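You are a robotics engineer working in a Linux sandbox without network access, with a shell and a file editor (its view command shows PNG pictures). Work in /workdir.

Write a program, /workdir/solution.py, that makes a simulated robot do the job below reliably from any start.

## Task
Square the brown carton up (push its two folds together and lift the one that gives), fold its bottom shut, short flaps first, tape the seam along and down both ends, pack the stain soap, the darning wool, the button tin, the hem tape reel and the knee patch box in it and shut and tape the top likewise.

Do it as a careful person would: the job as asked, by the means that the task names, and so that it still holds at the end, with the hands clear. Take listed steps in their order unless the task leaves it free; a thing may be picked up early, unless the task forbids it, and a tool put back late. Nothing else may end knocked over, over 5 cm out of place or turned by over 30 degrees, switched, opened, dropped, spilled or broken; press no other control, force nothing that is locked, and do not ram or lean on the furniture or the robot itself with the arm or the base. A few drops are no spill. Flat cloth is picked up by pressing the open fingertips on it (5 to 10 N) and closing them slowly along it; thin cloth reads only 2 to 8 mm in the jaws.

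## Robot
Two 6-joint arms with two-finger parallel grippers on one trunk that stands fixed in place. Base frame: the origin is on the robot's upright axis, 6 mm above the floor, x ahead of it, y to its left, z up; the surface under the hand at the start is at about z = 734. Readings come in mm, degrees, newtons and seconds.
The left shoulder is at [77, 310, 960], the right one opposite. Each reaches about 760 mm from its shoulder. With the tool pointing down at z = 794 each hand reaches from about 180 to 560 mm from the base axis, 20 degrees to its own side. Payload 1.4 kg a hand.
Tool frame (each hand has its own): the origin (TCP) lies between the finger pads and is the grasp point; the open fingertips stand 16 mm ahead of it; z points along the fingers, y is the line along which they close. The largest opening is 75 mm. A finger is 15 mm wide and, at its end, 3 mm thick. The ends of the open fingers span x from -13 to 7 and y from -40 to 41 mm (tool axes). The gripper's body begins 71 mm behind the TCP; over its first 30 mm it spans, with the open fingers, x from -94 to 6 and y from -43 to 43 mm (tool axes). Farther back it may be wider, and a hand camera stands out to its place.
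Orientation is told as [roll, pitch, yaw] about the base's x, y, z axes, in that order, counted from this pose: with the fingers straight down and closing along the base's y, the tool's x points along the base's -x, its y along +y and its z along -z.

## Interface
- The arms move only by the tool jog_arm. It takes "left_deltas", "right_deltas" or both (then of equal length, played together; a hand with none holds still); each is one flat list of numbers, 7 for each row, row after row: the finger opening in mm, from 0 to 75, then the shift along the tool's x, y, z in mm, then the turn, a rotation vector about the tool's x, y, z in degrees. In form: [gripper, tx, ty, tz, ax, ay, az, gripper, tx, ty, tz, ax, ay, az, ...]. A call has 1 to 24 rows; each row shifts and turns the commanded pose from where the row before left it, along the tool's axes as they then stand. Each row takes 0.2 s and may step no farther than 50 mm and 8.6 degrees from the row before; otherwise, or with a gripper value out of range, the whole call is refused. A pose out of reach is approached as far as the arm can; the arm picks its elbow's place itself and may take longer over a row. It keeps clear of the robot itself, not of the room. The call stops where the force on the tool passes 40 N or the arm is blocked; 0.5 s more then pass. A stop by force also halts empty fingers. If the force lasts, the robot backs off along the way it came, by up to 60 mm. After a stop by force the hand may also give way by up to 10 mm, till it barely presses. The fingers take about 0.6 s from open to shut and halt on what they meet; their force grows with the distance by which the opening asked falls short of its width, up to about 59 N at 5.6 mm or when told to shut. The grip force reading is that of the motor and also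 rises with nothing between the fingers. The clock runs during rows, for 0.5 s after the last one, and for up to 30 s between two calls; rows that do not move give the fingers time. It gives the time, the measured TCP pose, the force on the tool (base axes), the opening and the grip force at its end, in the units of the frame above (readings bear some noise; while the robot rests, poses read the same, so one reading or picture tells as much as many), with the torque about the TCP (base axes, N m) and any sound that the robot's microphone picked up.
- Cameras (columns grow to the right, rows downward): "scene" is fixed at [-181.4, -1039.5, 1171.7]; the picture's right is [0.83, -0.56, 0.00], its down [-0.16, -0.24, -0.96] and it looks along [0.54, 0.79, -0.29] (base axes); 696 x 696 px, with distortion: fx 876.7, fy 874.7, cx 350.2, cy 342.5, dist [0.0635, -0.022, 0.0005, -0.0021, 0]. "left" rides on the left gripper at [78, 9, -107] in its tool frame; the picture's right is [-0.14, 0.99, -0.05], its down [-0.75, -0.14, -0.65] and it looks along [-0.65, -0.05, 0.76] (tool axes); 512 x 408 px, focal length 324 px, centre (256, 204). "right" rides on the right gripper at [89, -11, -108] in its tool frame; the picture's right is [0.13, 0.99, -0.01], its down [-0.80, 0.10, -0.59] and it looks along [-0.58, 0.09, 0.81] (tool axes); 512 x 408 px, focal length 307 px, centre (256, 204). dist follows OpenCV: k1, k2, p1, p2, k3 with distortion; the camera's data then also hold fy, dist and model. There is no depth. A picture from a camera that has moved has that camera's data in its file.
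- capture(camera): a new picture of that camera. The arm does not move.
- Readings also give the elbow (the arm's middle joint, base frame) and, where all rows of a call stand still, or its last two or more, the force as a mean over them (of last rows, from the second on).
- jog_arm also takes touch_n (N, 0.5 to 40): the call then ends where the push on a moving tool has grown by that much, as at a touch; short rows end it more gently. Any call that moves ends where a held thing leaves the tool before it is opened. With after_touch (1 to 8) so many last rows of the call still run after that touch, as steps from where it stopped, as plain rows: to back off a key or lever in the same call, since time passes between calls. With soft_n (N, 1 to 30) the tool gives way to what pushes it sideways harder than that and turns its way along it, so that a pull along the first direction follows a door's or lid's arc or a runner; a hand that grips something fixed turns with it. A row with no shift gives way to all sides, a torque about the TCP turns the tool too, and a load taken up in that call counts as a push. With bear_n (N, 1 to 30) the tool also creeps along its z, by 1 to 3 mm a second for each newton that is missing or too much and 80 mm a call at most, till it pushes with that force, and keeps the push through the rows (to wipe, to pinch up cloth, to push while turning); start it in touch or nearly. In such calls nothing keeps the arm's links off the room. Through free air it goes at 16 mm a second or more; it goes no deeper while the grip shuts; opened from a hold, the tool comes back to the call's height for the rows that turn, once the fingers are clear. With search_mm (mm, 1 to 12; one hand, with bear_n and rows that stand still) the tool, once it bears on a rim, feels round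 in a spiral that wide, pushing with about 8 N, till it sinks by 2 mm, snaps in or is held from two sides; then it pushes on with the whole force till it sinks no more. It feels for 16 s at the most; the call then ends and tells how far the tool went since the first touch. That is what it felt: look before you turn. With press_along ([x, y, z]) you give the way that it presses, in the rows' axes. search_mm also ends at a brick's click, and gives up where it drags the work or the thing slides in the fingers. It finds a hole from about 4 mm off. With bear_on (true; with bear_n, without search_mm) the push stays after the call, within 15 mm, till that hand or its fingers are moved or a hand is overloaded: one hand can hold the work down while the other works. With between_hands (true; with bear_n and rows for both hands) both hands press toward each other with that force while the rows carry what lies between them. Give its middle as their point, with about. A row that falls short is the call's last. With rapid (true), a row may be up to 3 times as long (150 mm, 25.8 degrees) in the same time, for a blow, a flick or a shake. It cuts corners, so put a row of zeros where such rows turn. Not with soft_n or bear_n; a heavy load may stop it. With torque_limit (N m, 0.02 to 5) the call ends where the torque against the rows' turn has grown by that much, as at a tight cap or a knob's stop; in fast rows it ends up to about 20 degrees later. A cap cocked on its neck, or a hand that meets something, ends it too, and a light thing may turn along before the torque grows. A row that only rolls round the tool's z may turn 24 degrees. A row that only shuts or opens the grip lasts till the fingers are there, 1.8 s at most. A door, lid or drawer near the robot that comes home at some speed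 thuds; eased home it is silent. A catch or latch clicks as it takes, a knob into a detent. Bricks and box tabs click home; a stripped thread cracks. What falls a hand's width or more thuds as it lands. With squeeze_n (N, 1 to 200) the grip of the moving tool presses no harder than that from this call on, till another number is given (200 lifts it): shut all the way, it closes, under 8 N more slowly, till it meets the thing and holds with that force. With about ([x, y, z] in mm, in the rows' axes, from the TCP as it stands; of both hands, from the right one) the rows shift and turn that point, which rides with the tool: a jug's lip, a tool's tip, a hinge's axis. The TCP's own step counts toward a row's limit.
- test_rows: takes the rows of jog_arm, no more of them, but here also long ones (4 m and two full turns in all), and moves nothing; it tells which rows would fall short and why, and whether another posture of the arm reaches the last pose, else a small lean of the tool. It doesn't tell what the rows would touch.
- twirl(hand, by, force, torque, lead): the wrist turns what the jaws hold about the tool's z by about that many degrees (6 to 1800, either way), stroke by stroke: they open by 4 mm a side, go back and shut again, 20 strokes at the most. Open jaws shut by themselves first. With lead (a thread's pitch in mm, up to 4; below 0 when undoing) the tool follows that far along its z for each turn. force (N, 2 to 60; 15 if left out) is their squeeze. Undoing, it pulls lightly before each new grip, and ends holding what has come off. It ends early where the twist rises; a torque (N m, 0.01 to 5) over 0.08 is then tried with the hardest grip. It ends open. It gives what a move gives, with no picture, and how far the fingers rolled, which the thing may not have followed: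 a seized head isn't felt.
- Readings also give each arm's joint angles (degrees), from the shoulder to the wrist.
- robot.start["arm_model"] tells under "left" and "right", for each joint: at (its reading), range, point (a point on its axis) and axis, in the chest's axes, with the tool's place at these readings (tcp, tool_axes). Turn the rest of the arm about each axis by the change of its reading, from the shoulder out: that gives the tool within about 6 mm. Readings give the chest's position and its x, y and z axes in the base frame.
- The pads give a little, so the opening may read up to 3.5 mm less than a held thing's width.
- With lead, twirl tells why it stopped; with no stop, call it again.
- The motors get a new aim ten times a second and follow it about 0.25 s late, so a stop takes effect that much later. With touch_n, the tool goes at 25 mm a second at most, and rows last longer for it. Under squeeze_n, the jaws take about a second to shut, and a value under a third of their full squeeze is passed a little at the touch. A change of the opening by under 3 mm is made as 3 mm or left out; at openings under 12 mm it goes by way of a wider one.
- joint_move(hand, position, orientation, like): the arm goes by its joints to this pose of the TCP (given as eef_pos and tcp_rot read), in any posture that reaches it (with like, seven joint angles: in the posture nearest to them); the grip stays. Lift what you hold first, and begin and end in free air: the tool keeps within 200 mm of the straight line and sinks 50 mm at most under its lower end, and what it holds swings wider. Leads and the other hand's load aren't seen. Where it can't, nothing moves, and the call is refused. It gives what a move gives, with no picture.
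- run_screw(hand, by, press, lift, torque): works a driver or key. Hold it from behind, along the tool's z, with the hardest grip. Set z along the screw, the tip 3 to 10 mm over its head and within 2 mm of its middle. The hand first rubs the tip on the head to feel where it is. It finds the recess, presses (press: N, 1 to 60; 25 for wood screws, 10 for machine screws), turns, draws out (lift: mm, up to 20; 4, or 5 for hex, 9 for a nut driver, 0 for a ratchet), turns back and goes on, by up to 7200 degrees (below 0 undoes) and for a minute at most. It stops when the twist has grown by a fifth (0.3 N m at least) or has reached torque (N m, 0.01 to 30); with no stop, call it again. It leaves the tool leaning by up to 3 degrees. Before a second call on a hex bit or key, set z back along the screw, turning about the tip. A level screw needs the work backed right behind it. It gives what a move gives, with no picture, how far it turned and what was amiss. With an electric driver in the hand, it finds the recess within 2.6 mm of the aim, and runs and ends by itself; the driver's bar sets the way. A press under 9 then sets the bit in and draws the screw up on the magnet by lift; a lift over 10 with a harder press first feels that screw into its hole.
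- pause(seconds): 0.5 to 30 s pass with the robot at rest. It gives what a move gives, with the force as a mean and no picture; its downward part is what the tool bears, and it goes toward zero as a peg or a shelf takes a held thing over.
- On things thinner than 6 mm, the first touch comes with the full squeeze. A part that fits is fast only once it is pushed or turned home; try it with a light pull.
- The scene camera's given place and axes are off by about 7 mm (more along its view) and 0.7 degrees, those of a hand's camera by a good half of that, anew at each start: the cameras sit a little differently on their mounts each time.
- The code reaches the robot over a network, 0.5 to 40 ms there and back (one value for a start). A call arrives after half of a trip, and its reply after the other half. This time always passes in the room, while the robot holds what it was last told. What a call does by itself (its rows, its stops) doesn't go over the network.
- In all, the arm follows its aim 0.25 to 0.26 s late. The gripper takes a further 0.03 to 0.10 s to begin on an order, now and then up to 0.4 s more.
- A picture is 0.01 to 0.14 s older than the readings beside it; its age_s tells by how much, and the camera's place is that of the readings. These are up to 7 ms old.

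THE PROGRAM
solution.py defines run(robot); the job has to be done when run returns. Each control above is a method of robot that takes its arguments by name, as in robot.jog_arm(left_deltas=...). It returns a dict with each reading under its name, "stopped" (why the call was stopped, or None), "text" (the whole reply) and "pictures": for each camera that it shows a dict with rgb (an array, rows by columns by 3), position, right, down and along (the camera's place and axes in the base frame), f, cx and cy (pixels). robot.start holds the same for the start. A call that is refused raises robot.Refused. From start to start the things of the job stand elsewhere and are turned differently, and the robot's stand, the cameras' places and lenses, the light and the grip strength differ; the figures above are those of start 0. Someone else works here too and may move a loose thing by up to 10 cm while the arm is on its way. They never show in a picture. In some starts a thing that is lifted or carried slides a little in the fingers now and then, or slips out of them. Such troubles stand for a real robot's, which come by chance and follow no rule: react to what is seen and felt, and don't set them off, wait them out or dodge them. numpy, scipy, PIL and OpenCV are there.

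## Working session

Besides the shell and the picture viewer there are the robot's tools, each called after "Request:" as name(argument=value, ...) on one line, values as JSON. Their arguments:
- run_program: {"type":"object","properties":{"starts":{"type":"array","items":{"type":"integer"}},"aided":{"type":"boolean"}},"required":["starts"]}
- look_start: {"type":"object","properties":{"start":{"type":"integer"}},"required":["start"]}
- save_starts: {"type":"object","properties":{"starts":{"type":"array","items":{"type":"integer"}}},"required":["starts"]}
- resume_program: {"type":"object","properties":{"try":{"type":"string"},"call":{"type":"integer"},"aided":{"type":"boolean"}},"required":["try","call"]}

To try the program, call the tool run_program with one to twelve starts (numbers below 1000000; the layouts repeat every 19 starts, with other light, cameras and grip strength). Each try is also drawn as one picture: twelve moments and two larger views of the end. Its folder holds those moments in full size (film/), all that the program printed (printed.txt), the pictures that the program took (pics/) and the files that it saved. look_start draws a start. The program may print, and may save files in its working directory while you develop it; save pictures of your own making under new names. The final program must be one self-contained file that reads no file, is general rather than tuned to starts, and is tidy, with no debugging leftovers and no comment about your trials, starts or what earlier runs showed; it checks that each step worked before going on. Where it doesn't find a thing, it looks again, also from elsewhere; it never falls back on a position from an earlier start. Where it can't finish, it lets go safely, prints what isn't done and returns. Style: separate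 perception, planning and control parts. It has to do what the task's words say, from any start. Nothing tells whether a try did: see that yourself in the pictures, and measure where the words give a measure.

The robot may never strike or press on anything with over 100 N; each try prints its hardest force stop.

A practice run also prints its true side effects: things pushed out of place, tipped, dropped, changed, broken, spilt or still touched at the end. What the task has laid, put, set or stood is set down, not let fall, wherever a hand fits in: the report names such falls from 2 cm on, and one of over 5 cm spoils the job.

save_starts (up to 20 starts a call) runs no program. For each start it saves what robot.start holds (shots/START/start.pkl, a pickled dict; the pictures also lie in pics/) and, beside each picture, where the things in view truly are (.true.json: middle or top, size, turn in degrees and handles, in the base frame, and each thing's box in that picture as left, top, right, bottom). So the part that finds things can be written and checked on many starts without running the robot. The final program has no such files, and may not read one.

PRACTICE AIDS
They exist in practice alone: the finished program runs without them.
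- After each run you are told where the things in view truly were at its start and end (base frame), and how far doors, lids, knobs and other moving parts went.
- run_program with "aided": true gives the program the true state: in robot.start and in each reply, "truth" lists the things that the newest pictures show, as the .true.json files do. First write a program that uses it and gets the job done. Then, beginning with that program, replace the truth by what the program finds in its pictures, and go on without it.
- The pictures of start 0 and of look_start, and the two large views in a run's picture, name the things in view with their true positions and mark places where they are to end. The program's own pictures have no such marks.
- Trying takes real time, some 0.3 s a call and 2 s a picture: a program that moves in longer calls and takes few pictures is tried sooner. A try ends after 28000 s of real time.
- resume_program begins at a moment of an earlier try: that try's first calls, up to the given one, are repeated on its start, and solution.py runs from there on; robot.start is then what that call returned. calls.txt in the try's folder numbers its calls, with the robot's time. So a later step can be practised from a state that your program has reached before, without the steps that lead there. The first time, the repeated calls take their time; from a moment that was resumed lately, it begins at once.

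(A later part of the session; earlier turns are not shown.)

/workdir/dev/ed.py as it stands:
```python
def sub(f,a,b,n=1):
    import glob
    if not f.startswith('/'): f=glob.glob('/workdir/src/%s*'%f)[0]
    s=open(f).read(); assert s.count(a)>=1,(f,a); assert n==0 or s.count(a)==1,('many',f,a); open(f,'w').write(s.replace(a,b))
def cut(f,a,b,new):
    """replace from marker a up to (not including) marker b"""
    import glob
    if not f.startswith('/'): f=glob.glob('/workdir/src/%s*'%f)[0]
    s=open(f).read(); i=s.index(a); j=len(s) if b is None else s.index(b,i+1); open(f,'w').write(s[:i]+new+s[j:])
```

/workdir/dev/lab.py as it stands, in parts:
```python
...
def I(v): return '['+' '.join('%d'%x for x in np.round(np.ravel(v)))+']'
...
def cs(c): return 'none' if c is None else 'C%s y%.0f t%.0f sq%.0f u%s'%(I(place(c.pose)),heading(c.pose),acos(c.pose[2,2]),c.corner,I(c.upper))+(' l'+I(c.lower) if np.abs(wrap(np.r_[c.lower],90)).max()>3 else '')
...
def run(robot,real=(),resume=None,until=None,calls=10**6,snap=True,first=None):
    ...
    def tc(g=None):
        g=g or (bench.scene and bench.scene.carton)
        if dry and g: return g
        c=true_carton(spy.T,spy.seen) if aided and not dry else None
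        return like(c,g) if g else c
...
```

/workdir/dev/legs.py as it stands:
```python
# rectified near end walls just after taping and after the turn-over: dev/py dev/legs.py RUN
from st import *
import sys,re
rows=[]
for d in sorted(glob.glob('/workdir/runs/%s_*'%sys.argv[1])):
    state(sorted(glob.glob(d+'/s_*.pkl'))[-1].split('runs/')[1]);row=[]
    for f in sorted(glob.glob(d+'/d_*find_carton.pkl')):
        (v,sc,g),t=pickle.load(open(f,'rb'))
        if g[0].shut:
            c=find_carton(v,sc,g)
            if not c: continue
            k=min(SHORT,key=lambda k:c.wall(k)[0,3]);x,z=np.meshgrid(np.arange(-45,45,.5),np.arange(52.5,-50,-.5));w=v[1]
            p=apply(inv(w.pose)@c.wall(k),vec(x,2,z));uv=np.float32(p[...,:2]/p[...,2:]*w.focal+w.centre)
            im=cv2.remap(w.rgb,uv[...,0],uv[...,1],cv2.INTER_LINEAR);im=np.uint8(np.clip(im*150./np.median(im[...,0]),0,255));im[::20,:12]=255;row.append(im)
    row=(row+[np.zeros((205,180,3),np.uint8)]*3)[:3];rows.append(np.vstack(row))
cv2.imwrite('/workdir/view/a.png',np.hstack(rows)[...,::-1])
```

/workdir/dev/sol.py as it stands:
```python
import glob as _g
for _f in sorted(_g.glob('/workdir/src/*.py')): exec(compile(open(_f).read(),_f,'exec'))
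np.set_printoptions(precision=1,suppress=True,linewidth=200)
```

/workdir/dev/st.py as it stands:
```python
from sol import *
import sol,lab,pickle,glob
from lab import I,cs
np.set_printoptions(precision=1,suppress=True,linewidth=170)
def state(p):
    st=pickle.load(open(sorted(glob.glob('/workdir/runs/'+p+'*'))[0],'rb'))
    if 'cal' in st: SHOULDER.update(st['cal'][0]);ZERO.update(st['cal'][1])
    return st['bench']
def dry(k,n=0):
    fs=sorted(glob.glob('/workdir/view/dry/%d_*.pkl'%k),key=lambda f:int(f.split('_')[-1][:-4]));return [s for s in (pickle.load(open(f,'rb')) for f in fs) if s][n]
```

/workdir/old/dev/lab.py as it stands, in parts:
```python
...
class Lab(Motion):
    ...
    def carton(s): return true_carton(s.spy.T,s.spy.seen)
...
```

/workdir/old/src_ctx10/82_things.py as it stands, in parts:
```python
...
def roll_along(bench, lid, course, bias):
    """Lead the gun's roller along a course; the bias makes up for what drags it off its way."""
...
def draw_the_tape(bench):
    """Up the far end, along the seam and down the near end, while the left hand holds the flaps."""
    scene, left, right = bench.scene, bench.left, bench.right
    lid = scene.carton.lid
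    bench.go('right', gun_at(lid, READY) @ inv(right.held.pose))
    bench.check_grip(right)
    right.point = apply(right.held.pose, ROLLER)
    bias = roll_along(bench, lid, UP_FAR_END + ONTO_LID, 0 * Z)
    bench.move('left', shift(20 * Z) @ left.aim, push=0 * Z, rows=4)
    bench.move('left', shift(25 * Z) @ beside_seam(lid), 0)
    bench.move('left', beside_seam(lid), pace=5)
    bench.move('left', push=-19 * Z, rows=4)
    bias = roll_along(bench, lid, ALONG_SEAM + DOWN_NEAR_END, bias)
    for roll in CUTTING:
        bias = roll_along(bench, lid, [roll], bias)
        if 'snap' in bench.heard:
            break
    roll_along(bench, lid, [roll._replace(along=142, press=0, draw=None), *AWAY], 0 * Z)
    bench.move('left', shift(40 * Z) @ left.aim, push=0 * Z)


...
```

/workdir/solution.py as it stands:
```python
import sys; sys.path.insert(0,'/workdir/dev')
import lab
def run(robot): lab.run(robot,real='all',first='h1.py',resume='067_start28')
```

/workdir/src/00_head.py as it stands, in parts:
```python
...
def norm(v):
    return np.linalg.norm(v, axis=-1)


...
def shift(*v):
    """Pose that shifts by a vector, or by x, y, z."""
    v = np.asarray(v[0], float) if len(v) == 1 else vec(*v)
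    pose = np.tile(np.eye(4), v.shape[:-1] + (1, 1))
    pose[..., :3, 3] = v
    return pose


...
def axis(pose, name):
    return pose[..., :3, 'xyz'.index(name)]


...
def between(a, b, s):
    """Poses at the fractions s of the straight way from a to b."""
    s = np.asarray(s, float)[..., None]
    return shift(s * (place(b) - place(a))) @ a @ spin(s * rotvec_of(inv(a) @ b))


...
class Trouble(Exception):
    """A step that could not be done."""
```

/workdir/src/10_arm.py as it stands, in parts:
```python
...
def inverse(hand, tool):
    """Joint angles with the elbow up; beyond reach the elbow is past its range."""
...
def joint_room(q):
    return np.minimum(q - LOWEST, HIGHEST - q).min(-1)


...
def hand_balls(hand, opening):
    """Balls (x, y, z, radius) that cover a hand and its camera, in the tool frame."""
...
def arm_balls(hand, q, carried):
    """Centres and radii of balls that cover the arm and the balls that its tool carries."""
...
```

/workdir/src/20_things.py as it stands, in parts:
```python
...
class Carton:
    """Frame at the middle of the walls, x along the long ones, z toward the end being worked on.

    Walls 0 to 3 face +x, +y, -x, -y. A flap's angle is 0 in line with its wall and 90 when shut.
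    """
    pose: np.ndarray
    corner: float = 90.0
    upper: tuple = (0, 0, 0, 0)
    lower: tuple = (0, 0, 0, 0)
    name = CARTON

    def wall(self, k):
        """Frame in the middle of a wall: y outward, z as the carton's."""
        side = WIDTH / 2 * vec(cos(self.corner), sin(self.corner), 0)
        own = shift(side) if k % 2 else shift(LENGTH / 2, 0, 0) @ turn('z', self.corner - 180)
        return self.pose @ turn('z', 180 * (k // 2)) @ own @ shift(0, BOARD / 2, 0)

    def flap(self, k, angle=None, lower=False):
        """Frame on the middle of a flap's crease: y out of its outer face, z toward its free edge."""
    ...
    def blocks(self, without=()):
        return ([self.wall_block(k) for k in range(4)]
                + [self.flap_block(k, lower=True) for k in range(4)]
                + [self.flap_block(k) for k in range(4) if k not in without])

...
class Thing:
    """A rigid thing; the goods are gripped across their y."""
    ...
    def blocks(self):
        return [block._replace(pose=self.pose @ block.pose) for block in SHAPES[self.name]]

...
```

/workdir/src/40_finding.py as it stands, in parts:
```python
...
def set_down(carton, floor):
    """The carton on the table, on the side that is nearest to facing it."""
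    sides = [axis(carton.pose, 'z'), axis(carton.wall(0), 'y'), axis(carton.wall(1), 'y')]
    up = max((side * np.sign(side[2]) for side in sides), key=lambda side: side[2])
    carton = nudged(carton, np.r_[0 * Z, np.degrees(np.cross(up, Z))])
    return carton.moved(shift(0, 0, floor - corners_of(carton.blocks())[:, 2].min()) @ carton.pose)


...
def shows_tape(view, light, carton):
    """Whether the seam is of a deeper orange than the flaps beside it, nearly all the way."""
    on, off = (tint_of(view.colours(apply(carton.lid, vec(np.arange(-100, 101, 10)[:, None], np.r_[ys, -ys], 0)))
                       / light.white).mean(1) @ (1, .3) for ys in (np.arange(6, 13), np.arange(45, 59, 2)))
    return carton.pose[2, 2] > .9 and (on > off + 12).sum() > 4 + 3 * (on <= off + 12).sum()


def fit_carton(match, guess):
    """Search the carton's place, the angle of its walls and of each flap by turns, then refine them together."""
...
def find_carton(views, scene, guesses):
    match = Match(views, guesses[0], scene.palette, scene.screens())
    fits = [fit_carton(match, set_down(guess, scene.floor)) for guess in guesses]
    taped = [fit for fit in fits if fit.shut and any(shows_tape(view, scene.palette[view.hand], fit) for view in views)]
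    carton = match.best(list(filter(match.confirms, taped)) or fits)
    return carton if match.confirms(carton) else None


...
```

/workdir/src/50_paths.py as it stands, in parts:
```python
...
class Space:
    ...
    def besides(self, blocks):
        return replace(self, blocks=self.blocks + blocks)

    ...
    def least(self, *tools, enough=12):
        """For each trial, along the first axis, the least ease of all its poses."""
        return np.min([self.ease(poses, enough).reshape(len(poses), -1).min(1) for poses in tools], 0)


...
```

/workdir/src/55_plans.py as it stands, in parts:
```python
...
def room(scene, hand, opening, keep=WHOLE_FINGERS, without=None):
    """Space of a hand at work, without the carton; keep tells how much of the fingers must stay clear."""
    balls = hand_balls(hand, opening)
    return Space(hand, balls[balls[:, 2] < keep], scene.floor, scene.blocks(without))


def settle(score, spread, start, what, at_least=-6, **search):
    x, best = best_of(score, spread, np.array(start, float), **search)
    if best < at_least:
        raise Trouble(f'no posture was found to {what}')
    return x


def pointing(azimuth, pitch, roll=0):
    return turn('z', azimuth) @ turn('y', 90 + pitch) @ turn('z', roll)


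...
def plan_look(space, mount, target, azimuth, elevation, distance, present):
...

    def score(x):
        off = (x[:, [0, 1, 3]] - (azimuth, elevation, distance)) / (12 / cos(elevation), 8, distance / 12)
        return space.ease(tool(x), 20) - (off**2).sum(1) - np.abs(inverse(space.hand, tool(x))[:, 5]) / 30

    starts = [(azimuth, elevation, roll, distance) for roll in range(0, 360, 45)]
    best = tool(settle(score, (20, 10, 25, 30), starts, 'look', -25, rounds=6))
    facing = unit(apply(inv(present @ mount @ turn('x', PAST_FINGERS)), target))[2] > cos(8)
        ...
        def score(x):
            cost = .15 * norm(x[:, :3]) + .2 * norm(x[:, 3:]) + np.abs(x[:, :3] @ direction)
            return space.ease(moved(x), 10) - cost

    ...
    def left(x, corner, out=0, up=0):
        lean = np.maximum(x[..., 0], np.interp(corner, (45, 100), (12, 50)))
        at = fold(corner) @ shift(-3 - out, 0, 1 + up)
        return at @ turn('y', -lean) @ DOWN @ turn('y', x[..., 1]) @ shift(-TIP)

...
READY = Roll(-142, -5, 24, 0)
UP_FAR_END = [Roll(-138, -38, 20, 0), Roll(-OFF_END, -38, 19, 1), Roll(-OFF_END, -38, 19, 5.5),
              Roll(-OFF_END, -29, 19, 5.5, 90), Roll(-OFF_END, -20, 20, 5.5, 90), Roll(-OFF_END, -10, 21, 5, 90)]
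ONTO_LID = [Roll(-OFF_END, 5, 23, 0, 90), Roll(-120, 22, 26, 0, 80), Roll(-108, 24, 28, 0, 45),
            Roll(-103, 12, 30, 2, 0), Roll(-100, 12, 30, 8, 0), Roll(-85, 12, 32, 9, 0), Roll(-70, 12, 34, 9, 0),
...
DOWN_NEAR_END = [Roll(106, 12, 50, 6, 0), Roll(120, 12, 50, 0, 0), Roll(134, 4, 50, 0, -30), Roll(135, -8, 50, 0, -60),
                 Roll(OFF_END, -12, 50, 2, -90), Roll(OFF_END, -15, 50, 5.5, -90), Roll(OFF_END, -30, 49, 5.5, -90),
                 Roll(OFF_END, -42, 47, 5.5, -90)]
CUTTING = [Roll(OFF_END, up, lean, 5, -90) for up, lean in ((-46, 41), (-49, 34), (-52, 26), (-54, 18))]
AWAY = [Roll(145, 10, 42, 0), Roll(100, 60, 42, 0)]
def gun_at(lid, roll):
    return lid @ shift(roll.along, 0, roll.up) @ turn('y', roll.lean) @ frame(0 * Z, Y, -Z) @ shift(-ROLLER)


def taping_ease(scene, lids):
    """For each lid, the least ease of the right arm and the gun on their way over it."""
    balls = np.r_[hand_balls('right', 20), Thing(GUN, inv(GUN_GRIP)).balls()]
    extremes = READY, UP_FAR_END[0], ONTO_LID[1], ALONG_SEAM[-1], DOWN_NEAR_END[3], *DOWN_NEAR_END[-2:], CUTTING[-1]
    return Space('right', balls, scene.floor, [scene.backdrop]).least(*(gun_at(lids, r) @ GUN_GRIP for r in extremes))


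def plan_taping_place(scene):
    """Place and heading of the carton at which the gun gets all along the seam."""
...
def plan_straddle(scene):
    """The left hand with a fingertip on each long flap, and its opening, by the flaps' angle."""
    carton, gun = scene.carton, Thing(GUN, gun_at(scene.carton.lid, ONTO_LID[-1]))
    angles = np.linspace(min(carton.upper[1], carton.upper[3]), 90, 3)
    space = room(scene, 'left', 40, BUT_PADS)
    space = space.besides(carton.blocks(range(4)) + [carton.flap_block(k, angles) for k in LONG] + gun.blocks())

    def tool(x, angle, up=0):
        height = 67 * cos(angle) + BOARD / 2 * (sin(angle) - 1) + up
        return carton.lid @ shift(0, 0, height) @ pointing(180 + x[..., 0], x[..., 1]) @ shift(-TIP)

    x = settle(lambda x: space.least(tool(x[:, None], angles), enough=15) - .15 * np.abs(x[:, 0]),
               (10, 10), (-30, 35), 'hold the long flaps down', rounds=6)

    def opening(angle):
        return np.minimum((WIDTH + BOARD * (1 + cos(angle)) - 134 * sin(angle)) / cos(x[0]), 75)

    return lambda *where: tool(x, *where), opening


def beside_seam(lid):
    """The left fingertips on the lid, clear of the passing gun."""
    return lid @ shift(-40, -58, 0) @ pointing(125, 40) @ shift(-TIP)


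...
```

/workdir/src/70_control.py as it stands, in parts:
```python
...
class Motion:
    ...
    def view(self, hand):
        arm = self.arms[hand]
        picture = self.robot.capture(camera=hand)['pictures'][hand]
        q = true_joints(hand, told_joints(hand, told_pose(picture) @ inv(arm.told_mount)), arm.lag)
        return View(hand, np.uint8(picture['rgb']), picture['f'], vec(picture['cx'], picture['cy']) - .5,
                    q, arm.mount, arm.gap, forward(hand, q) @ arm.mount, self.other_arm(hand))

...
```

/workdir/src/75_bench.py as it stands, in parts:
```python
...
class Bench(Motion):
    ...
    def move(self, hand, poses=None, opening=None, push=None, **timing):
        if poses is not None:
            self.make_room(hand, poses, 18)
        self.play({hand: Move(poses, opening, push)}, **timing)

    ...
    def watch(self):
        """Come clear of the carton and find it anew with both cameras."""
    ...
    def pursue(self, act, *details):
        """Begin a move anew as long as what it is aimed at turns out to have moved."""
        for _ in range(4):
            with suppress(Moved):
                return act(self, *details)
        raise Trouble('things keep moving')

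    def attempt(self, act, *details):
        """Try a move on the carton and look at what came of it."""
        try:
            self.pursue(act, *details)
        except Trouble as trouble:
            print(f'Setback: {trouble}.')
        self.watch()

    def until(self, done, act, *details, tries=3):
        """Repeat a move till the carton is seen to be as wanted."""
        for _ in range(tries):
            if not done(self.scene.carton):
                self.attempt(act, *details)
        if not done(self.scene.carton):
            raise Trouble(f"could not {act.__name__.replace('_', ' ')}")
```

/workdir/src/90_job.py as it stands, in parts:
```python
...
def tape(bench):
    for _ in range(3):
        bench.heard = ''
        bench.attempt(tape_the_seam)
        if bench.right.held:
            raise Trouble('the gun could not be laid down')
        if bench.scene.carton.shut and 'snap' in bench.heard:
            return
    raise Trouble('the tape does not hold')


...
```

View /workdir/view/a.png

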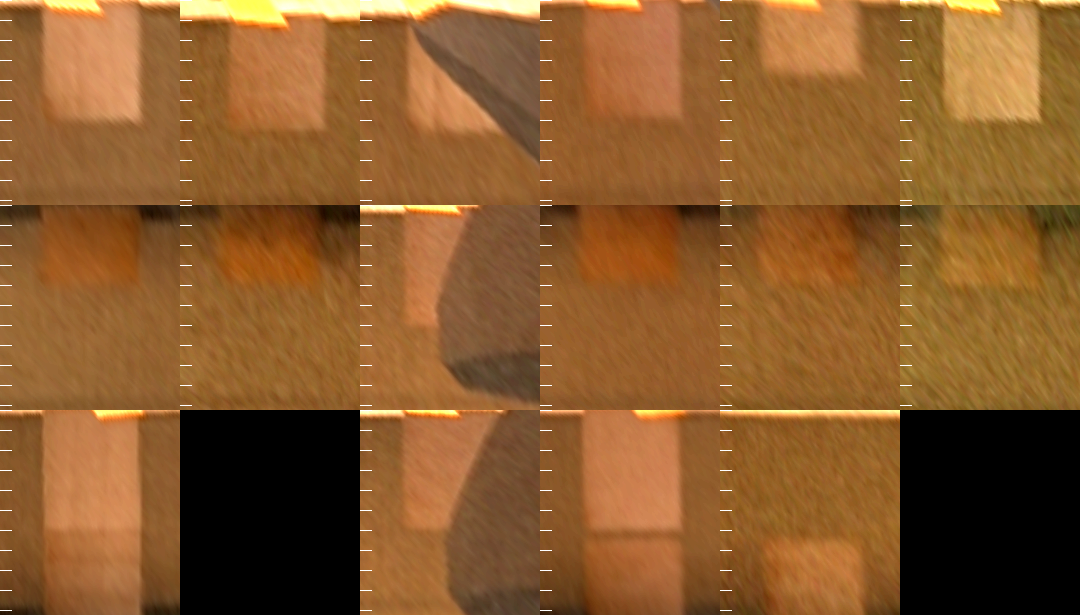

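```bash
cd /workdir; dev/seg 067 30 339 347 | cut -c1-140; dev/seg 067 29 333 341 | cut -c1-140; cat > /tmp/e.py <<'E'
from ed import *
sub('20','''    lower: tuple = (0, 0, 0, 0)
''','''    lower: tuple = (0, 0, 0, 0)
    taped: bool = False
''')
sub('40','''    taped = [fit for fit in fits if fit.shut and any(shows_tape(view, scene.palette[view.hand], fit) for view in views)]
''','''    taped = [replace(fit, taped=True) for fit in fits
             if fit.shut and any(shows_tape(view, scene.palette[view.hand], fit) for view in views)]
''')
sub('40','fit_carton(match, set_down(guess, scene.floor))','fit_carton(match, set_down(replace(guess, taped=False), scene.floor))')
cut('75','    def attempt(','    def until(','''    def attempt(self, act, *details):
        """Try a move on the carton and look at what came of it; tells whether the move ran to its end."""
        ended = False
        try:
            self.pursue(act, *details)
            ended = True
        except Trouble as trouble:
            print(f'Setback: {trouble}.')
        self.watch()
        return ended

''')
sub('90','''        bench.heard = ''
        bench.attempt(tape_the_seam)
''','''        drawn = bench.attempt(tape_the_seam)
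''')
sub('90',"if bench.scene.carton.shut and 'snap' in bench.heard:","if drawn and bench.scene.carton.taped:")
cut('55','UP_FAR_END = ','ONTO_LID = ','''UP_FAR_END = [Roll(-138, -51, 20, 0), Roll(-OFF_END, -51, 19, 1), Roll(-OFF_END, -51, 19, 5.5),
              *(Roll(-OFF_END, up, 19, 5.5, 90) for up in (-42, -31, -20)), Roll(-OFF_END, -10, 21, 5, 90)]
''')
sub('55','''Roll(OFF_END, -30, 49, 5.5, -90),
                 Roll(OFF_END, -42, 47, 5.5, -90)]''','''Roll(OFF_END, -28, 50, 5.5, -90),
                 Roll(OFF_END, -40, 49, 5.5, -90), Roll(OFF_END, -50, 48, 5.5, -90)]''')
sub('55','((-46, 41), (-49, 34), (-52, 26), (-54, 18))','((-54, 41), (-56, 34), (-58, 26), (-59, 18))')
E
dev/py /tmp/e.py; cat > dev/p5.py <<'E'
from st import *
for run,m in (('067_start30',725),('067_start26',280),('067_start28',300)):
  import re
  m=int(re.findall(r'MARK (\d+) tape_the',open('/workdir/runs/%s/log.txt'%run).read())[-1])
  sc=state(run+'/s_%04d'%m)['scene'];lid=sc.carton.lid;print(cs(sc.carton))
  g=Thing(GUN,inv(GUN_GRIP));R=arm_balls('right',inverse('right',gun_at(lid,ONTO_LID[-1])@GUN_GRIP),hand_balls('right',20))
  def gap(T):
    a,ra=arm_balls('left',inverse('left',T),hand_balls('left',20));return (norm(a[:,None]-R[0])-ra[:,None]-R[1]).min()
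  tool,op=plan_straddle(sc);T=tool(90);print(I(axis(inv(lid)@T,'z')*100),I(inverse('left',T)),I([gap(T),gap(shift(0,0,20)@T)]),op(52),op(90))
  if run[-1]=='0':
   for az in (-20,-30,-40,-50): print(az,[(int(gap(T)),int(gap(shift(0,0,20)@T)),int(joint_room(inverse('left',T)))) for T in (lid@pointing(180+az,p)@shift(-TIP) for p in (20,25,30,35,40))])
E
dev/py dev/p5.py
```

```text
339 roll_alo:63 R[301 -175 916] m[14 0 14] F[-1 -1 3] g22 held[2 4 -6]
340 roll_alo:63 R[310 -176 910] m[5 2 7] F[-1 0 2] g22 held[2 3 -4]
341 roll_alo:63 R[317 -176 906] m[7 0 7] F[4 1 0] g22 held[2 4 -3]
  # 342 ['heard: rip']
342 roll_alo:63 C[453 -193 874] y178 t0 sq87 u[91 90 91 90] R[322 -180 907] m[2 4 3] F[3 -2 3] g22 held[3 4 -3]
343 roll_alo:63 R[321 -180 891] m[2 4 5] F[4 -1 3] g22 held[2 4 -3]
344 roll_alo:63 R[321 -175 882] m[2 0 1] F[5 0 2] g22 held[3 4 -3]
  # 345 ['heard: snap']
345 roll_alo:63 R[323 -177 881] m[0 1 -1] F[4 0 3] g22 held[3 3 -4]
346 roll_alo:63 R[299 -177 873] m[7 3 7] F[0 1 4] g22 held[2 4 -7]
347 roll_alo:63 R[306 -178 935] m[-1 4 1] F[-1 0 4] g22 held[0 4 -5]
333 roll_alo:63 R[297 -168 914] m[9 2 7] F[-1 0 3] g22 held[-3 2 -1]
334 roll_alo:63 R[297 -169 903] m[8 3 6] F[2 3 -1] g22 held[-3 2 -1]
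  # 335 ['heard: rip']
335 roll_alo:63 R[312 -168 900] m[2 3 4] F[2 1 1] g22 held[-2 0 -1]
336 roll_alo:63 R[313 -168 899] m[1 2 3] F[3 -2 5] g22 held[-2 1 -1]
  # 337 ['heard: rip']
337 roll_alo:63 R[313 -167 885] m[0 1 1] F[4 -1 3] g22 held[-2 1 -1]
  # 338 ['heard: rip']
338 roll_alo:63 R[314 -169 874] m[0 3 1] F[4 1 3] g22 held[-1 1 -1]
  # 339 ['heard: snap']
339 roll_alo:63 C[444 -159 867] y-176 t0 sq87 u[91 90 92 90] R[315 -169 868] m[-2 3 2] F[4 1 3] g22 held[-1 0 0]
340 roll_alo:63 C[444 -160 867] y-176 t0 sq87 u[91 90 92 90] R[296 -173 868] m[1 7 2] F[0 2 3] g22 held[-3 2 -2]
341 roll_alo:63 R[297 -168 928] m[-2 1 -2] F[0 2 2] g22 held[-4 1 -1]
C[466 -186 795] y179 t1 sq93 u[90 54 87 52]
[-87 0 -49] [-60 64 -40 26 47 -40] [31 19] 50.061374409751586 19.5000000893612
-20 [(68, 52, 54), (59, 42, 56), (48, 33, 50), (33, 25, 43), (17, 20, 34)]
-30 [(67, 51, 60), (58, 41, 62), (50, 32, 57), (34, 24, 50), (18, 19, 41)]
-40 [(67, 51, 56), (58, 41, 65), (46, 32, 60), (32, 24, 53), (18, 19, 45)]
-50 [(67, 51, 55), (58, 41, 65), (46, 32, 61), (31, 24, 54), (16, 19, 46)]
C[476 -192 791] y178 t1 sq93 u[89 54 87 52]
[-89 1 -47] [-61 67 -42 22 50 -38] [35 24] 50.06312024200856 19.500680129203662
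C[456 -143 873] y178 t1 sq87 u[87 54 91 52]
[-87 0 -49] [-58 45 -20 23 43 -41] [29 19] 50.06137418949307 19.500000003565695
```

```bash
cd /workdir; cat > /tmp/e.py <<'E'
from ed import *
sub('55','''    space = room(scene, 'left', 40, BUT_PADS)
    space = space.besides(carton.blocks(range(4))''','''    space = room(scene, 'left', 40, BUT_PADS)
    space.other = arm_balls('right', inverse('right', gun.pose @ GUN_GRIP), hand_balls('right', gun.width))
    space = space.besides(carton.blocks(range(4))''')
sub('82',"bench.move('left', shift(20 * Z) @ left.aim, push=0 * Z, rows=4)","bench.move('left', push=0 * Z, rows=3)\n    bench.move('left', shift(15 * (Z + axis(lid, 'x') - axis(lid, 'y'))) @ left.aim, rows=3)")
sub('82','''    for roll in CUTTING:
        bias = roll_along(bench, lid, [roll], bias)
        if 'snap' in bench.heard:
            break
    roll_along(bench, lid, [roll._replace(along=142, press=0, draw=None), *AWAY], 0 * Z)
    bench.move('left', shift(40 * Z) @ left.aim, push=0 * Z)
''','''    bench.heard = ''
    for roll in CUTTING:
        bias = roll_along(bench, lid, [roll], bias)
        if 'snap' in bench.heard:
            break
    roll_along(bench, lid, [roll._replace(along=142, press=0, draw=None), *AWAY], 0 * Z)
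    bench.move('left', shift(40 * Z) @ left.aim, push=0 * Z)
    if 'snap' not in bench.heard:
        raise Trouble('the tape was not heard to part')
''')
sub('55','''Roll(OFF_END, -40, 49, 5.5, -90), Roll(OFF_END, -50, 48, 5.5, -90)]''','''Roll(OFF_END, -40, 49, 5.5, -90)]''')
sub('55','CUTTING = [Roll(OFF_END, up, lean, 5, -90) for up, lean in ((-54, 41)','CUTTING = [Roll(OFF_END, up, lean, 5.5, -90) for up, lean in ((-50, 48), (-54, 41)')
sub('55','''    extremes = READY, UP_FAR_END[0], ONTO_LID[1], ALONG_SEAM[-1], DOWN_NEAR_END[3], *DOWN_NEAR_END[-2:], CUTTING[-1]''','''    extremes = READY, UP_FAR_END[0], ONTO_LID[1], ALONG_SEAM[-1], *DOWN_NEAR_END[3::3], CUTTING[0], CUTTING[-1]''')
E
dev/py /tmp/e.py; cat > dev/p5.py <<'E'
from st import *
for run in ('067_start30','067_start26','067_start28'):
  import re
  m=int(re.findall(r'MARK (\d+) tape_the',open('/workdir/runs/%s/log.txt'%run).read())[-1])
  sc=state(run+'/s_%04d'%m)['scene'];lid=sc.carton.lid;print(cs(sc.carton),plan_taping_place(sc),taping_ease(sc,lid[None]))
  g=Thing(GUN,inv(GUN_GRIP));R=arm_balls('right',inverse('right',gun_at(lid,ONTO_LID[-1])@GUN_GRIP),hand_balls('right',20))
  def gap(T):
    a,ra=arm_balls('left',inverse('left',T),hand_balls('left',20));return (norm(a[:,None]-R[0])-ra[:,None]-R[1]).min()
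  tool,op=plan_straddle(sc);T=tool(90);U=shift(15 * (Z + axis(lid, 'x') - axis(lid, 'y')))@T;V=shift(25*Z)@beside_seam(lid)
  print(I(axis(inv(lid)@T,'z')*100),I(inverse('left',T)),I([gap(T)]+[gap(x) for x in between(U,V,np.linspace(0,1,6))]+[gap(beside_seam(lid))]),op(52),op(90))
E
dev/py dev/p5.py
```

```text
C[466 -186 795] y179 t1 sq93 u[90 54 87 52] [ 483.8 -193.2  178.7] [6.5]
[-89 30 -34] [-58 53 -6 -21 35 -15] [69 70 57 45 36 34 40 57] 52.81323290194706 20.57190915051691
C[476 -192 791] y178 t1 sq93 u[89 54 87 52] [ 486.7 -194.9  178. ] [4.9]
[-89 29 -34] [-59 55 -9 -20 37 -16] [69 70 56 45 36 34 40 57] 52.71757618962569 20.5346487692188
C[456 -143 873] y178 t1 sq87 u[87 54 91 52] [ 443.9 -165.7  178.4] [12.]
[-89 30 -34] [-55 35 9 -17 29 -18] [69 70 56 45 36 34 40 57] 52.89251642438614 20.602791816302165
```

```bash
cd /workdir; cat > /tmp/e.py <<'E'
from ed import *
sub('55','''    space.other = arm_balls('right', inverse('right', gun.pose @ GUN_GRIP), hand_balls('right', gun.width))
''','')
sub('55','''for k in LONG] + gun.blocks())
''','''for k in LONG] + gun.blocks())
    taping = replace(space, other=arm_balls('right', inverse('right', gun.pose @ GUN_GRIP), hand_balls('right', 20)))
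''')
sub('55','''    x = settle(lambda x: space.least(tool(x[:, None], angles), enough=15) - .15 * np.abs(x[:, 0]),
               (10, 10), (-30, 35), 'hold the long flaps down', rounds=6)
''','''    def score(x):
        ease = np.minimum(space.least(tool(x[:, None], angles), enough=15), taping.ease(tool(x, 90)))
        return ease - .15 * np.abs(x[:, 0])

    x = settle(score, (10, 10), (-30, 35), 'hold the long flaps down', rounds=6)
''')
sub('82',"shift(25 * Z) @ beside_seam(lid)","shift(18 * Z) @ beside_seam(lid)")
E
dev/py /tmp/e.py; dev/py dev/p5.py; sed -i "s/if tr and s=='none'/if tr and s.lower()=='none'/" dev/sum; time dev/dryall
```

```text
C[466 -186 795] y179 t1 sq93 u[90 54 87 52] [ 483.8 -193.2  178.7] [6.5]
, in clearance
    gap = np.minimum(centres[..., 2] - self.floor, block_distance(centres, BODY + self.blocks))
                                                   ~~~~~~~~~~~~~~^^^^^^^^^^^^^^^^^^^^^^^^^^^^^
  File "/workdir/src/00_head.py", line 149, in block_distance
    u, v, w = (np.abs(a * x + b * y + c * z + d) for a, b, c, d in back[:3])
    ^^^^^^^
  File "/workdir/src/00_head.py", line 149, in <genexpr>
    u, v, w = (np.abs(a * x + b * y + c * z + d) for a, b, c, d in back[:3])
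                      ~~^~~
ValueError: operands could not be broadcast together with shapes (3,1) (361,36) 

0 END 279 sim 537  12s []
, in clearance
    gap = np.minimum(centres[..., 2] - self.floor, block_distance(centres, BODY + self.blocks))
                                                   ~~~~~~~~~~~~~~^^^^^^^^^^^^^^^^^^^^^^^^^^^^^
  File "/workdir/src/00_head.py", line 149, in block_distance
    u, v, w = (np.abs(a * x + b * y + c * z + d) for a, b, c, d in back[:3])
    ^^^^^^^
  File "/workdir/src/00_head.py", line 149, in <genexpr>
    u, v, w = (np.abs(a * x + b * y + c * z + d) for a, b, c, d in back[:3])
                      ~~^~~
ValueError: operands could not be broadcast together with shapes (3,1) (361,36) 

1 END 283 sim 567  12s []
, in clearance
    gap = np.minimum(centres[..., 2] - self.floor, block_distance(centres, BODY + self.blocks))
                                                   ~~~~~~~~~~~~~~^^^^^^^^^^^^^^^^^^^^^^^^^^^^^
  File "/workdir/src/00_head.py", line 149, in block_distance
    u, v, w = (np.abs(a * x + b * y + c * z + d) for a, b, c, d in back[:3])
    ^^^^^^^
  File "/workdir/src/00_head.py", line 149, in <genexpr>
    u, v, w = (np.abs(a * x + b * y + c * z + d) for a, b, c, d in back[:3])
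                      ~~^~~
ValueError: operands could not be broadcast together with shapes (3,1) (361,36) 

2 END 282 sim 551  12s []
, in clearance
    gap = np.minimum(centres[..., 2] - self.floor, block_distance(centres, BODY + self.blocks))
                                                   ~~~~~~~~~~~~~~^^^^^^^^^^^^^^^^^^^^^^^^^^^^^
  File "/workdir/src/00_head.py", line 149, in block_distance
    u, v, w = (np.abs(a * x + b * y + c * z + d) for a, b, c, d in back[:3])
    ^^^^^^^
  File "/workdir/src/00_head.py", line 149, in <genexpr>
    u, v, w = (np.abs(a * x + b * y + c * z + d) for a, b, c, d in back[:3])
                      ~~^~~
ValueError: operands could not be broadcast together with shapes (3,1) (361,36) 

3 END 288 sim 567  13s []
, in clearance
    gap = np.minimum(centres[..., 2] - self.floor, block_distance(centres, BODY + self.blocks))
                                                   ~~~~~~~~~~~~~~^^^^^^^^^^^^^^^^^^^^^^^^^^^^^
  File "/workdir/src/00_head.py", line 149, in block_distance
    u, v, w = (np.abs(a * x + b * y + c * z + d) for a, b, c, d in back[:3])
    ^^^^^^^
  File "/workdir/src/00_head.py", line 149, in <genexpr>
    u, v, w = (np.abs(a * x + b * y + c * z + d) for a, b, c, d in back[:3])
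                      ~~^~~
ValueError: operands could not be broadcast together with shapes (3,1) (361,36) 

4 END 284 sim 549  13s []
, in clearance
    gap = np.minimum(centres[..., 2] - self.floor, block_distance(centres, BODY + self.blocks))
                                                   ~~~~~~~~~~~~~~^^^^^^^^^^^^^^^^^^^^^^^^^^^^^
  File "/workdir/src/00_head.py", line 149, in block_distance
    u, v, w = (np.abs(a * x + b * y + c * z + d) for a, b, c, d in back[:3])
    ^^^^^^^
  File "/workdir/src/00_head.py", line 149, in <genexpr>
    u, v, w = (np.abs(a * x + b * y + c * z + d) for a, b, c, d in back[:3])
                      ~~^~~
ValueError: operands could not be broadcast together with shapes (3,1) (361,36) 

5 END 278 sim 544  13s []
, in clearance
    gap = np.minimum(centres[..., 2] - self.floor, block_distance(centres, BODY + self.blocks))
                                                   ~~~~~~~~~~~~~~^^^^^^^^^^^^^^^^^^^^^^^^^^^^^
  File "/workdir/src/00_head.py", line 149, in block_distance
    u, v, w = (np.abs(a * x + b * y + c * z + d) for a, b, c, d in back[:3])
    ^^^^^^^
  File "/workdir/src/00_head.py", line 149, in <genexpr>
    u, v, w = (np.abs(a * x + b * y + c * z + d) for a, b, c, d in back[:3])
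                      ~~^~~
ValueError: operands could not be broadcast together with shapes (3,1) (361,36) 

6 END 287 sim 557  13s []
, in clearance
    gap = np.minimum(centres[..., 2] - self.floor, block_distance(centres, BODY + self.blocks))
                                                   ~~~~~~~~~~~~~~^^^^^^^^^^^^^^^^^^^^^^^^^^^^^
  File "/workdir/src/00_head.py", line 149, in block_distance
    u, v, w = (np.abs(a * x + b * y + c * z + d) for a, b, c, d in back[:3])
    ^^^^^^^
  File "/workdir/src/00_head.py", line 149, in <genexpr>
    u, v, w = (np.abs(a * x + b * y + c * z + d) for a, b, c, d in back[:3])
                      ~~^~~
ValueError: operands could not be broadcast together with shapes (3,1) (361,36) 

7 END 280 sim 540  12s []
, in clearance
    gap = np.minimum(centres[..., 2] - self.floor, block_distance(centres, BODY + self.blocks))
                                                   ~~~~~~~~~~~~~~^^^^^^^^^^^^^^^^^^^^^^^^^^^^^
  File "/workdir/src/00_head.py", line 149, in block_distance
    u, v, w = (np.abs(a * x + b * y + c * z + d) for a, b, c, d in back[:3])
    ^^^^^^^
  File "/workdir/src/00_head.py", line 149, in <genexpr>
    u, v, w = (np.abs(a * x + b * y + c * z + d) for a, b, c, d in back[:3])
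                      ~~^~~
ValueError: operands could not be broadcast together with shapes (3,1) (361,36) 

8 END 281 sim 541  13s []
, in clearance
    gap = np.minimum(centres[..., 2] - self.floor, block_distance(centres, BODY + self.blocks))
                                                   ~~~~~~~~~~~~~~^^^^^^^^^^^^^^^^^^^^^^^^^^^^^
  File "/workdir/src/00_head.py", line 149, in block_distance
    u, v, w = (np.abs(a * x + b * y + c * z + d) for a, b, c, d in back[:3])
    ^^^^^^^
  File "/workdir/src/00_head.py", line 149, in <genexpr>
    u, v, w = (np.abs(a * x + b * y + c * z + d) for a, b, c, d in back[:3])
                      ~~^~~
ValueError: operands could not be broadcast together with shapes (3,1) (361,36) 

9 END 287 sim 569  13s []
, in clearance
    gap = np.minimum(centres[..., 2] - self.floor, block_distance(centres, BODY + self.blocks))
                                                   ~~~~~~~~~~~~~~^^^^^^^^^^^^^^^^^^^^^^^^^^^^^
  File "/workdir/src/00_head.py", line 149, in block_distance
    u, v, w = (np.abs(a * x + b * y + c * z + d) for a, b, c, d in back[:3])
    ^^^^^^^
  File "/workdir/src/00_head.py", line 149, in <genexpr>
    u, v, w = (np.abs(a * x + b * y + c * z + d) for a, b, c, d in back[:3])
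                      ~~^~~
ValueError: operands could not be broadcast together with shapes (3,1) (361,36) 

10 END 279 sim 526  12s []
, in clearance
    gap = np.minimum(centres[..., 2] - self.floor, block_distance(centres, BODY + self.blocks))
                                                   ~~~~~~~~~~~~~~^^^^^^^^^^^^^^^^^^^^^^^^^^^^^
  File "/workdir/src/00_head.py", line 149, in block_distance
    u, v, w = (np.abs(a * x + b * y + c * z + d) for a, b, c, d in back[:3])
    ^^^^^^^
  File "/workdir/src/00_head.py", line 149, in <genexpr>
    u, v, w = (np.abs(a * x + b * y + c * z + d) for a, b, c, d in back[:3])
                      ~~^~~
ValueError: operands could not be broadcast together with shapes (3,1) (361,36) 

11 END 286 sim 573  12s []
, in clearance
    gap = np.minimum(centres[..., 2] - self.floor, block_distance(centres, BODY + self.blocks))
                                                   ~~~~~~~~~~~~~~^^^^^^^^^^^^^^^^^^^^^^^^^^^^^
  File "/workdir/src/00_head.py", line 149, in block_distance
    u, v, w = (np.abs(a * x + b * y + c * z + d) for a, b, c, d in back[:3])
    ^^^^^^^
  File "/workdir/src/00_head.py", line 149, in <genexpr>
    u, v, w = (np.abs(a * x + b * y + c * z + d) for a, b, c, d in back[:3])
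                      ~~^~~
ValueError: operands could not be broadcast together with shapes (3,1) (361,36) 

12 END 284 sim 553  13s []
, in clearance
    gap = np.minimum(centres[..., 2] - self.floor, block_distance(centres, BODY + self.blocks))
                                                   ~~~~~~~~~~~~~~^^^^^^^^^^^^^^^^^^^^^^^^^^^^^
  File "/workdir/src/00_head.py", line 149, in block_distance
    u, v, w = (np.abs(a * x + b * y + c * z + d) for a, b, c, d in back[:3])
    ^^^^^^^
  File "/workdir/src/00_head.py", line 149, in <genexpr>
    u, v, w = (np.abs(a * x + b * y + c * z + d) for a, b, c, d in back[:3])
                      ~~^~~
ValueError: operands could not be broadcast together with shapes (3,1) (361,36) 

13 END 280 sim 538  12s []
, in clearance
    gap = np.minimum(centres[..., 2] - self.floor, block_distance(centres, BODY + self.blocks))
                                                   ~~~~~~~~~~~~~~^^^^^^^^^^^^^^^^^^^^^^^^^^^^^
  File "/workdir/src/00_head.py", line 149, in block_distance
    u, v, w = (np.abs(a * x + b * y + c * z + d) for a, b, c, d in back[:3])
    ^^^^^^^
  File "/workdir/src/00_head.py", line 149, in <genexpr>
    u, v, w = (np.abs(a * x + b * y + c * z + d) for a, b, c, d in back[:3])
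                      ~~^~~
ValueError: operands could not be broadcast together with shapes (3,1) (361,36) 

14 END 289 sim 570  13s []
, in clearance
    gap = np.minimum(centres[..., 2] - self.floor, block_distance(centres, BODY + self.blocks))
                                                   ~~~~~~~~~~~~~~^^^^^^^^^^^^^^^^^^^^^^^^^^^^^
  File "/workdir/src/00_head.py", line 149, in block_distance
    u, v, w = (np.abs(a * x + b * y + c * z + d) for a, b, c, d in back[:3])
    ^^^^^^^
  File "/workdir/src/00_head.py", line 149, in <genexpr>
    u, v, w = (np.abs(a * x + b * y + c * z + d) for a, b, c, d in back[:3])
                      ~~^~~
ValueError: operands could not be broadcast together with shapes (3,1) (361,36) 

15 END 284 sim 544  13s []
, in clearance
    gap = np.minimum(centres[..., 2] - self.floor, block_distance(centres, BODY + self.blocks))
                                                   ~~~~~~~~~~~~~~^^^^^^^^^^^^^^^^^^^^^^^^^^^^^
  File "/workdir/src/00_head.py", line 149, in block_distance
    u, v, w = (np.abs(a * x + b * y + c * z + d) for a, b, c, d in back[:3])
    ^^^^^^^
  File "/workdir/src/00_head.py", line 149, in <genexpr>
    u, v, w = (np.abs(a * x + b * y + c * z + d) for a, b, c, d in back[:3])
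                      ~~^~~
ValueError: operands could not be broadcast together with shapes (3,1) (361,36) 

16 END 286 sim 554  13s []
, in clearance
    gap = np.minimum(centres[..., 2] - self.floor, block_distance(centres, BODY + self.blocks))
                                                   ~~~~~~~~~~~~~~^^^^^^^^^^^^^^^^^^^^^^^^^^^^^
  File "/workdir/src/00_head.py", line 149, in block_distance
    u, v, w = (np.abs(a * x + b * y + c * z + d) for a, b, c, d in back[:3])
    ^^^^^^^
  File "/workdir/src/00_head.py", line 149, in <genexpr>
    u, v, w = (np.abs(a * x + b * y + c * z + d) for a, b, c, d in back[:3])
                      ~~^~~
ValueError: operands could not be broadcast together with shapes (3,1) (361,36) 

17 END 287 sim 574  13s []
, in clearance
    gap = np.minimum(centres[..., 2] - self.floor, block_distance(centres, BODY + self.blocks))
                                                   ~~~~~~~~~~~~~~^^^^^^^^^^^^^^^^^^^^^^^^^^^^^
  File "/workdir/src/00_head.py", line 149, in block_distance
    u, v, w = (np.abs(a * x + b * y + c * z + d) for a, b, c, d in back[:3])
    ^^^^^^^
  File "/workdir/src/00_head.py", line 149, in <genexpr>
    u, v, w = (np.abs(a * x + b * y + c * z + d) for a, b, c, d in back[:3])
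                      ~~^~~
ValueError: operands could not be broadcast together with shapes (3,1) (361,36) 

18 END 285 sim 561  13s []Traceback (most recent call last):
  File "/workdir/dev/p5.py", line 9, in <module>
    tool,op=plan_straddle(sc);T=tool(90);U=shift(15 * (Z + axis(lid, 'x') - axis(lid, 'y')))@T;V=shift(25*Z)@beside_seam(lid)
            ~~~~~~~~~~~~~^^^^
  File "/workdir/src/55_plans.py", line 421, in plan_straddle
    x = settle(score, (10, 10), (-30, 35), 'hold the long flaps down', rounds=6)
  File "/workdir/src/55_plans.py", line 16, in settle
    x, best = best_of(score, spread, np.array(start, float), **search)
              ~~~~~~~^^^^^^^^^^^^^^^^^^^^^^^^^^^^^^^^^^^^^^^^^^^^^^^^^
  File "/workdir/src/00_head.py", line 167, in best_of
    scores = score(trials)
  File "/workdir/src/55_plans.py", line 418, in score
    ease = np.minimum(space.least(tool(x[:, None], angles), enough=15), taping.ease(tool(x, 90)))
                                                                        ~~~~~~~~~~~^^^^^^^^^^^^^
  File "/workdir/src/50_paths.py", line 29, in ease
    return np.minimum(np.minimum(joint_room(q) - 3, self.clearance(q)), enough)
                                                    ~~~~~~~~~~~~~~^^^
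  File "/workdir/src/50_paths.py", line 17, in clearance
    gap = np.minimum(centres[..., 2] - self.floor, block_distance(centres, BODY + self.blocks))
                                                   ~~~~~~~~~~~~~~^^^^^^^^^^^^^^^^^^^^^^^^^^^^^
  File "/workdir/src/00_head.py", line 149, in block_distance
    u, v, w = (np.abs(a * x + b * y + c * z + d) for a, b, c, d in back[:3])
    ^^^^^^^
  File "/workdir/src/00_head.py", line 149, in <genexpr>
    u, v, w = (np.abs(a * x + b * y + c * z + d) for a, b, c, d in back[:3])
                      ~~^~~
ValueError: operands could not be broadcast together with shapes (3,1) (361,36) 

real	2m6.762s
user	3m55.744s
sys	0m0.937s
```

```bash
cd /workdir; cat > /tmp/e.py <<'E'
from ed import *
sub('55','''    taping = replace(space, other=arm_balls('right', inverse('right', gun.pose @ GUN_GRIP), hand_balls('right', 20)))
''','''    right_arm = arm_balls('right', inverse('right', gun.pose @ GUN_GRIP), hand_balls('right', gun.width))
    taping = replace(space, blocks=[], other=right_arm)
''')
E
dev/py /tmp/e.py; cat > dev/dryall <<'E'
#!/bin/bash
# dev/dryall [first]: dry runs of 19 starts; prints only what is not plain OK
cd /workdir; a=${1:-0}; (dev/py dev/lab.py $(seq $a $((a+9))) > /tmp/o1 2>&1 &  dev/py dev/lab.py $(seq $((a+10)) $((a+18))) > /tmp/o2 2>&1; wait)
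cat /tmp/o1 /tmp/o2 | sed 's/The carton is packed and sealed./OK/; s/Setback: //g; s/no posture was found to/NP/g; s/real.*cpu [0-9]*//' > /tmp/o3
echo "plain OK: $(grep -c "\['OK'\]" /tmp/o3)"; grep -E '^[0-9]+ END' /tmp/o3 | grep -v "\['OK'\]" | cut -c1-300; grep Error /tmp/o3 | sort | uniq -c
E
dev/py dev/p5.py && dev/py dev/lab.py 0 2>&1 | tail -3 && time dev/dryall
```

```text
C[466 -186 795] y179 t1 sq93 u[90 54 87 52] [ 483.8 -193.2  178.7] [6.5]
[-86 17 -48] [-59 56 -22 6 38 -27] [45 51 42 34 28 31 40 57] 51.02108168989984 19.873827062138165
C[476 -192 791] y178 t1 sq93 u[89 54 87 52] [ 486.7 -194.9  178. ] [4.9]
[-86 17 -48] [-59 59 -26 6 40 -27] [45 51 41 34 28 30 40 57] 51.00907242893917 19.869149192371957
C[456 -143 873] y178 t1 sq87 u[87 54 91 52] [ 443.9 -165.7  178.4] [12.]
[-86 16 -48] [-56 39 -7 9 34 -29] [45 50 42 34 28 31 40 57] 50.90670203078913 19.829273683626734
0 END 516 sim 1014 real 20 cpu 20 20s ['k the goods, fold the top shut, tape the top (the tape does not hold).']
plain OK: 0
0 END 516 sim 1014  20s ['k the goods, fold the top shut, tape the top (the tape does not hold).']
1 END 520 sim 1044  20s ['k the goods, fold the top shut, tape the top (the tape does not hold).']
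2 END 515 sim 1025  19s ['k the goods, fold the top shut, tape the top (the tape does not hold).']
3 END 527 sim 1058  21s ['k the goods, fold the top shut, tape the top (the tape does not hold).']
4 END 524 sim 1043  20s ['k the goods, fold the top shut, tape the top (the tape does not hold).']
5 END 513 sim 1018  18s ['k the goods, fold the top shut, tape the top (the tape does not hold).']
6 END 524 sim 1041  19s ['k the goods, fold the top shut, tape the top (the tape does not hold).']
7 END 522 sim 1023  21s ['k the goods, fold the top shut, tape the top (the tape does not hold).']
8 END 518 sim 1025  22s ['k the goods, fold the top shut, tape the top (the tape does not hold).']
9 END 526 sim 1054  22s ['k the goods, fold the top shut, tape the top (the tape does not hold).']
10 END 514 sim 1004  19s ['k the goods, fold the top shut, tape the top (the tape does not hold).']
11 END 525 sim 1055  19s ['k the goods, fold the top shut, tape the top (the tape does not hold).']
12 END 526 sim 1040  21s ['k the goods, fold the top shut, tape the top (the tape does not hold).']
13 END 519 sim 1028  21s ['k the goods, fold the top shut, tape the top (the tape does not hold).']
14 END 528 sim 1053  20s ['k the goods, fold the top shut, tape the top (the tape does not hold).']
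15 END 521 sim 1027  19s ['k the goods, fold the top shut, tape the top (the tape does not hold).']
16 END 529 sim 1044  19s ['k the goods, fold the top shut, tape the top (the tape does not hold).']
17 END 529 sim 1068  21s ['k the goods, fold the top shut, tape the top (the tape does not hold).']
18 END 527 sim 1055  22s ['k the goods, fold the top shut, tape the top (the tape does not hold).']
real	3m23.140s
user	6m16.434s
sys	0m0.978s
```

```bash
cd /workdir; sed -i 's/        if dry and g: return g$/        if dry and g: return replace(g,taped=g.shut)/' dev/lab.py; cat dev/sol.py; cat > dev/build <<'E'
#!/bin/bash
# concatenates src into solution.py (or $1)
cd /workdir; python3 - "$@" <<'P'
import glob,sys
open((sys.argv[1:]+['solution.py'])[0],'w').write('\n\n'.join(open(f).read().strip('\n')+'\n' for f in sorted(glob.glob('src/*.py'))))
P
E
chmod +x dev/build; dev/dryall; dev/use "real='all',calls=1300"
```

```text
import glob as _g
for _f in sorted(_g.glob('/workdir/src/*.py')): exec(compile(open(_f).read(),_f,'exec'))
np.set_printoptions(precision=1,suppress=True,linewidth=200)
plain OK: 15
6 END 824 sim 1661  37s ['the right arm cannot reach.', 'OK']
8 END 824 sim 1671  38s ['the right arm cannot reach.', 'OK']
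10 END 835 sim 1676  40s ['the right arm cannot reach.', 'OK']
16 END 810 sim 1640  36s ['the right arm cannot reach.', 'OK']
```

```bash
cd /workdir; for k in 6 10 16; do grep -B4 -A1 "cannot reach" view/dry/$k.txt | cut -c1-150; done
```

```text
383 turn_the:221 L[463 -92 881] q[-25 69 -12 -48 -77 -104] R[427 -248 881] q[-22 33 32 16 70 65]
384 turn_the:221 L[463 -92 855] q[-25 72 -14 -47 -77 -101] R[427 -248 855] q[-22 37 32 11 70 65]
385 turn_the:221 L[463 -92 829] q[-25 74 -16 -36 -76 -91] R[427 -248 829] q[-22 42 32 6 70 65]
385 turn_the:224 L[463 -92 829] q[-25 74 -16 -36 -76 -91] R[427 -248 829] q[-22 42 32 6 70 65]
!! Setback: the right arm cannot reach.
386 back_off:65 L[474 -36 850] q[-19 64 -1 -38 -75 -85]
374 turn_the:221 L[463 -92 885] q[-25 67 -12 -42 -77 -97] R[427 -248 885] q[-22 44 14 59 69 67]
375 turn_the:221 L[463 -92 859] q[-25 70 -14 -41 -77 -94] R[427 -248 859] q[-22 48 14 55 69 67]
376 turn_the:221 L[463 -92 833] q[-25 72 -17 -28 -76 -83] R[427 -248 833] q[-22 52 14 51 69 67]
376 turn_the:224 L[463 -92 833] q[-25 72 -17 -28 -76 -83] R[427 -248 833] q[-22 52 14 51 69 67]
!! Setback: the right arm cannot reach.
377 back_off:65 L[476 -38 856] q[-19 61 -5 -21 -75 -72]
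384 turn_the:221 L[463 -92 885] q[-25 64 -13 -35 -77 -71] R[427 -248 885] q[-22 44 14 59 69 67]
385 turn_the:221 L[463 -92 859] q[-25 68 -14 -35 -77 -69] R[427 -248 859] q[-22 48 14 55 69 67]
386 turn_the:221 L[463 -92 833] q[-25 70 -17 -25 -76 -60] R[427 -248 833] q[-22 52 14 51 69 67]
386 turn_the:224 L[463 -92 833] q[-25 70 -17 -25 -76 -60] R[427 -248 833] q[-22 52 14 51 69 67]
!! Setback: the right arm cannot reach.
387 back_off:65 L[476 -38 856] q[-19 61 -9 -12 -75 -51]
```

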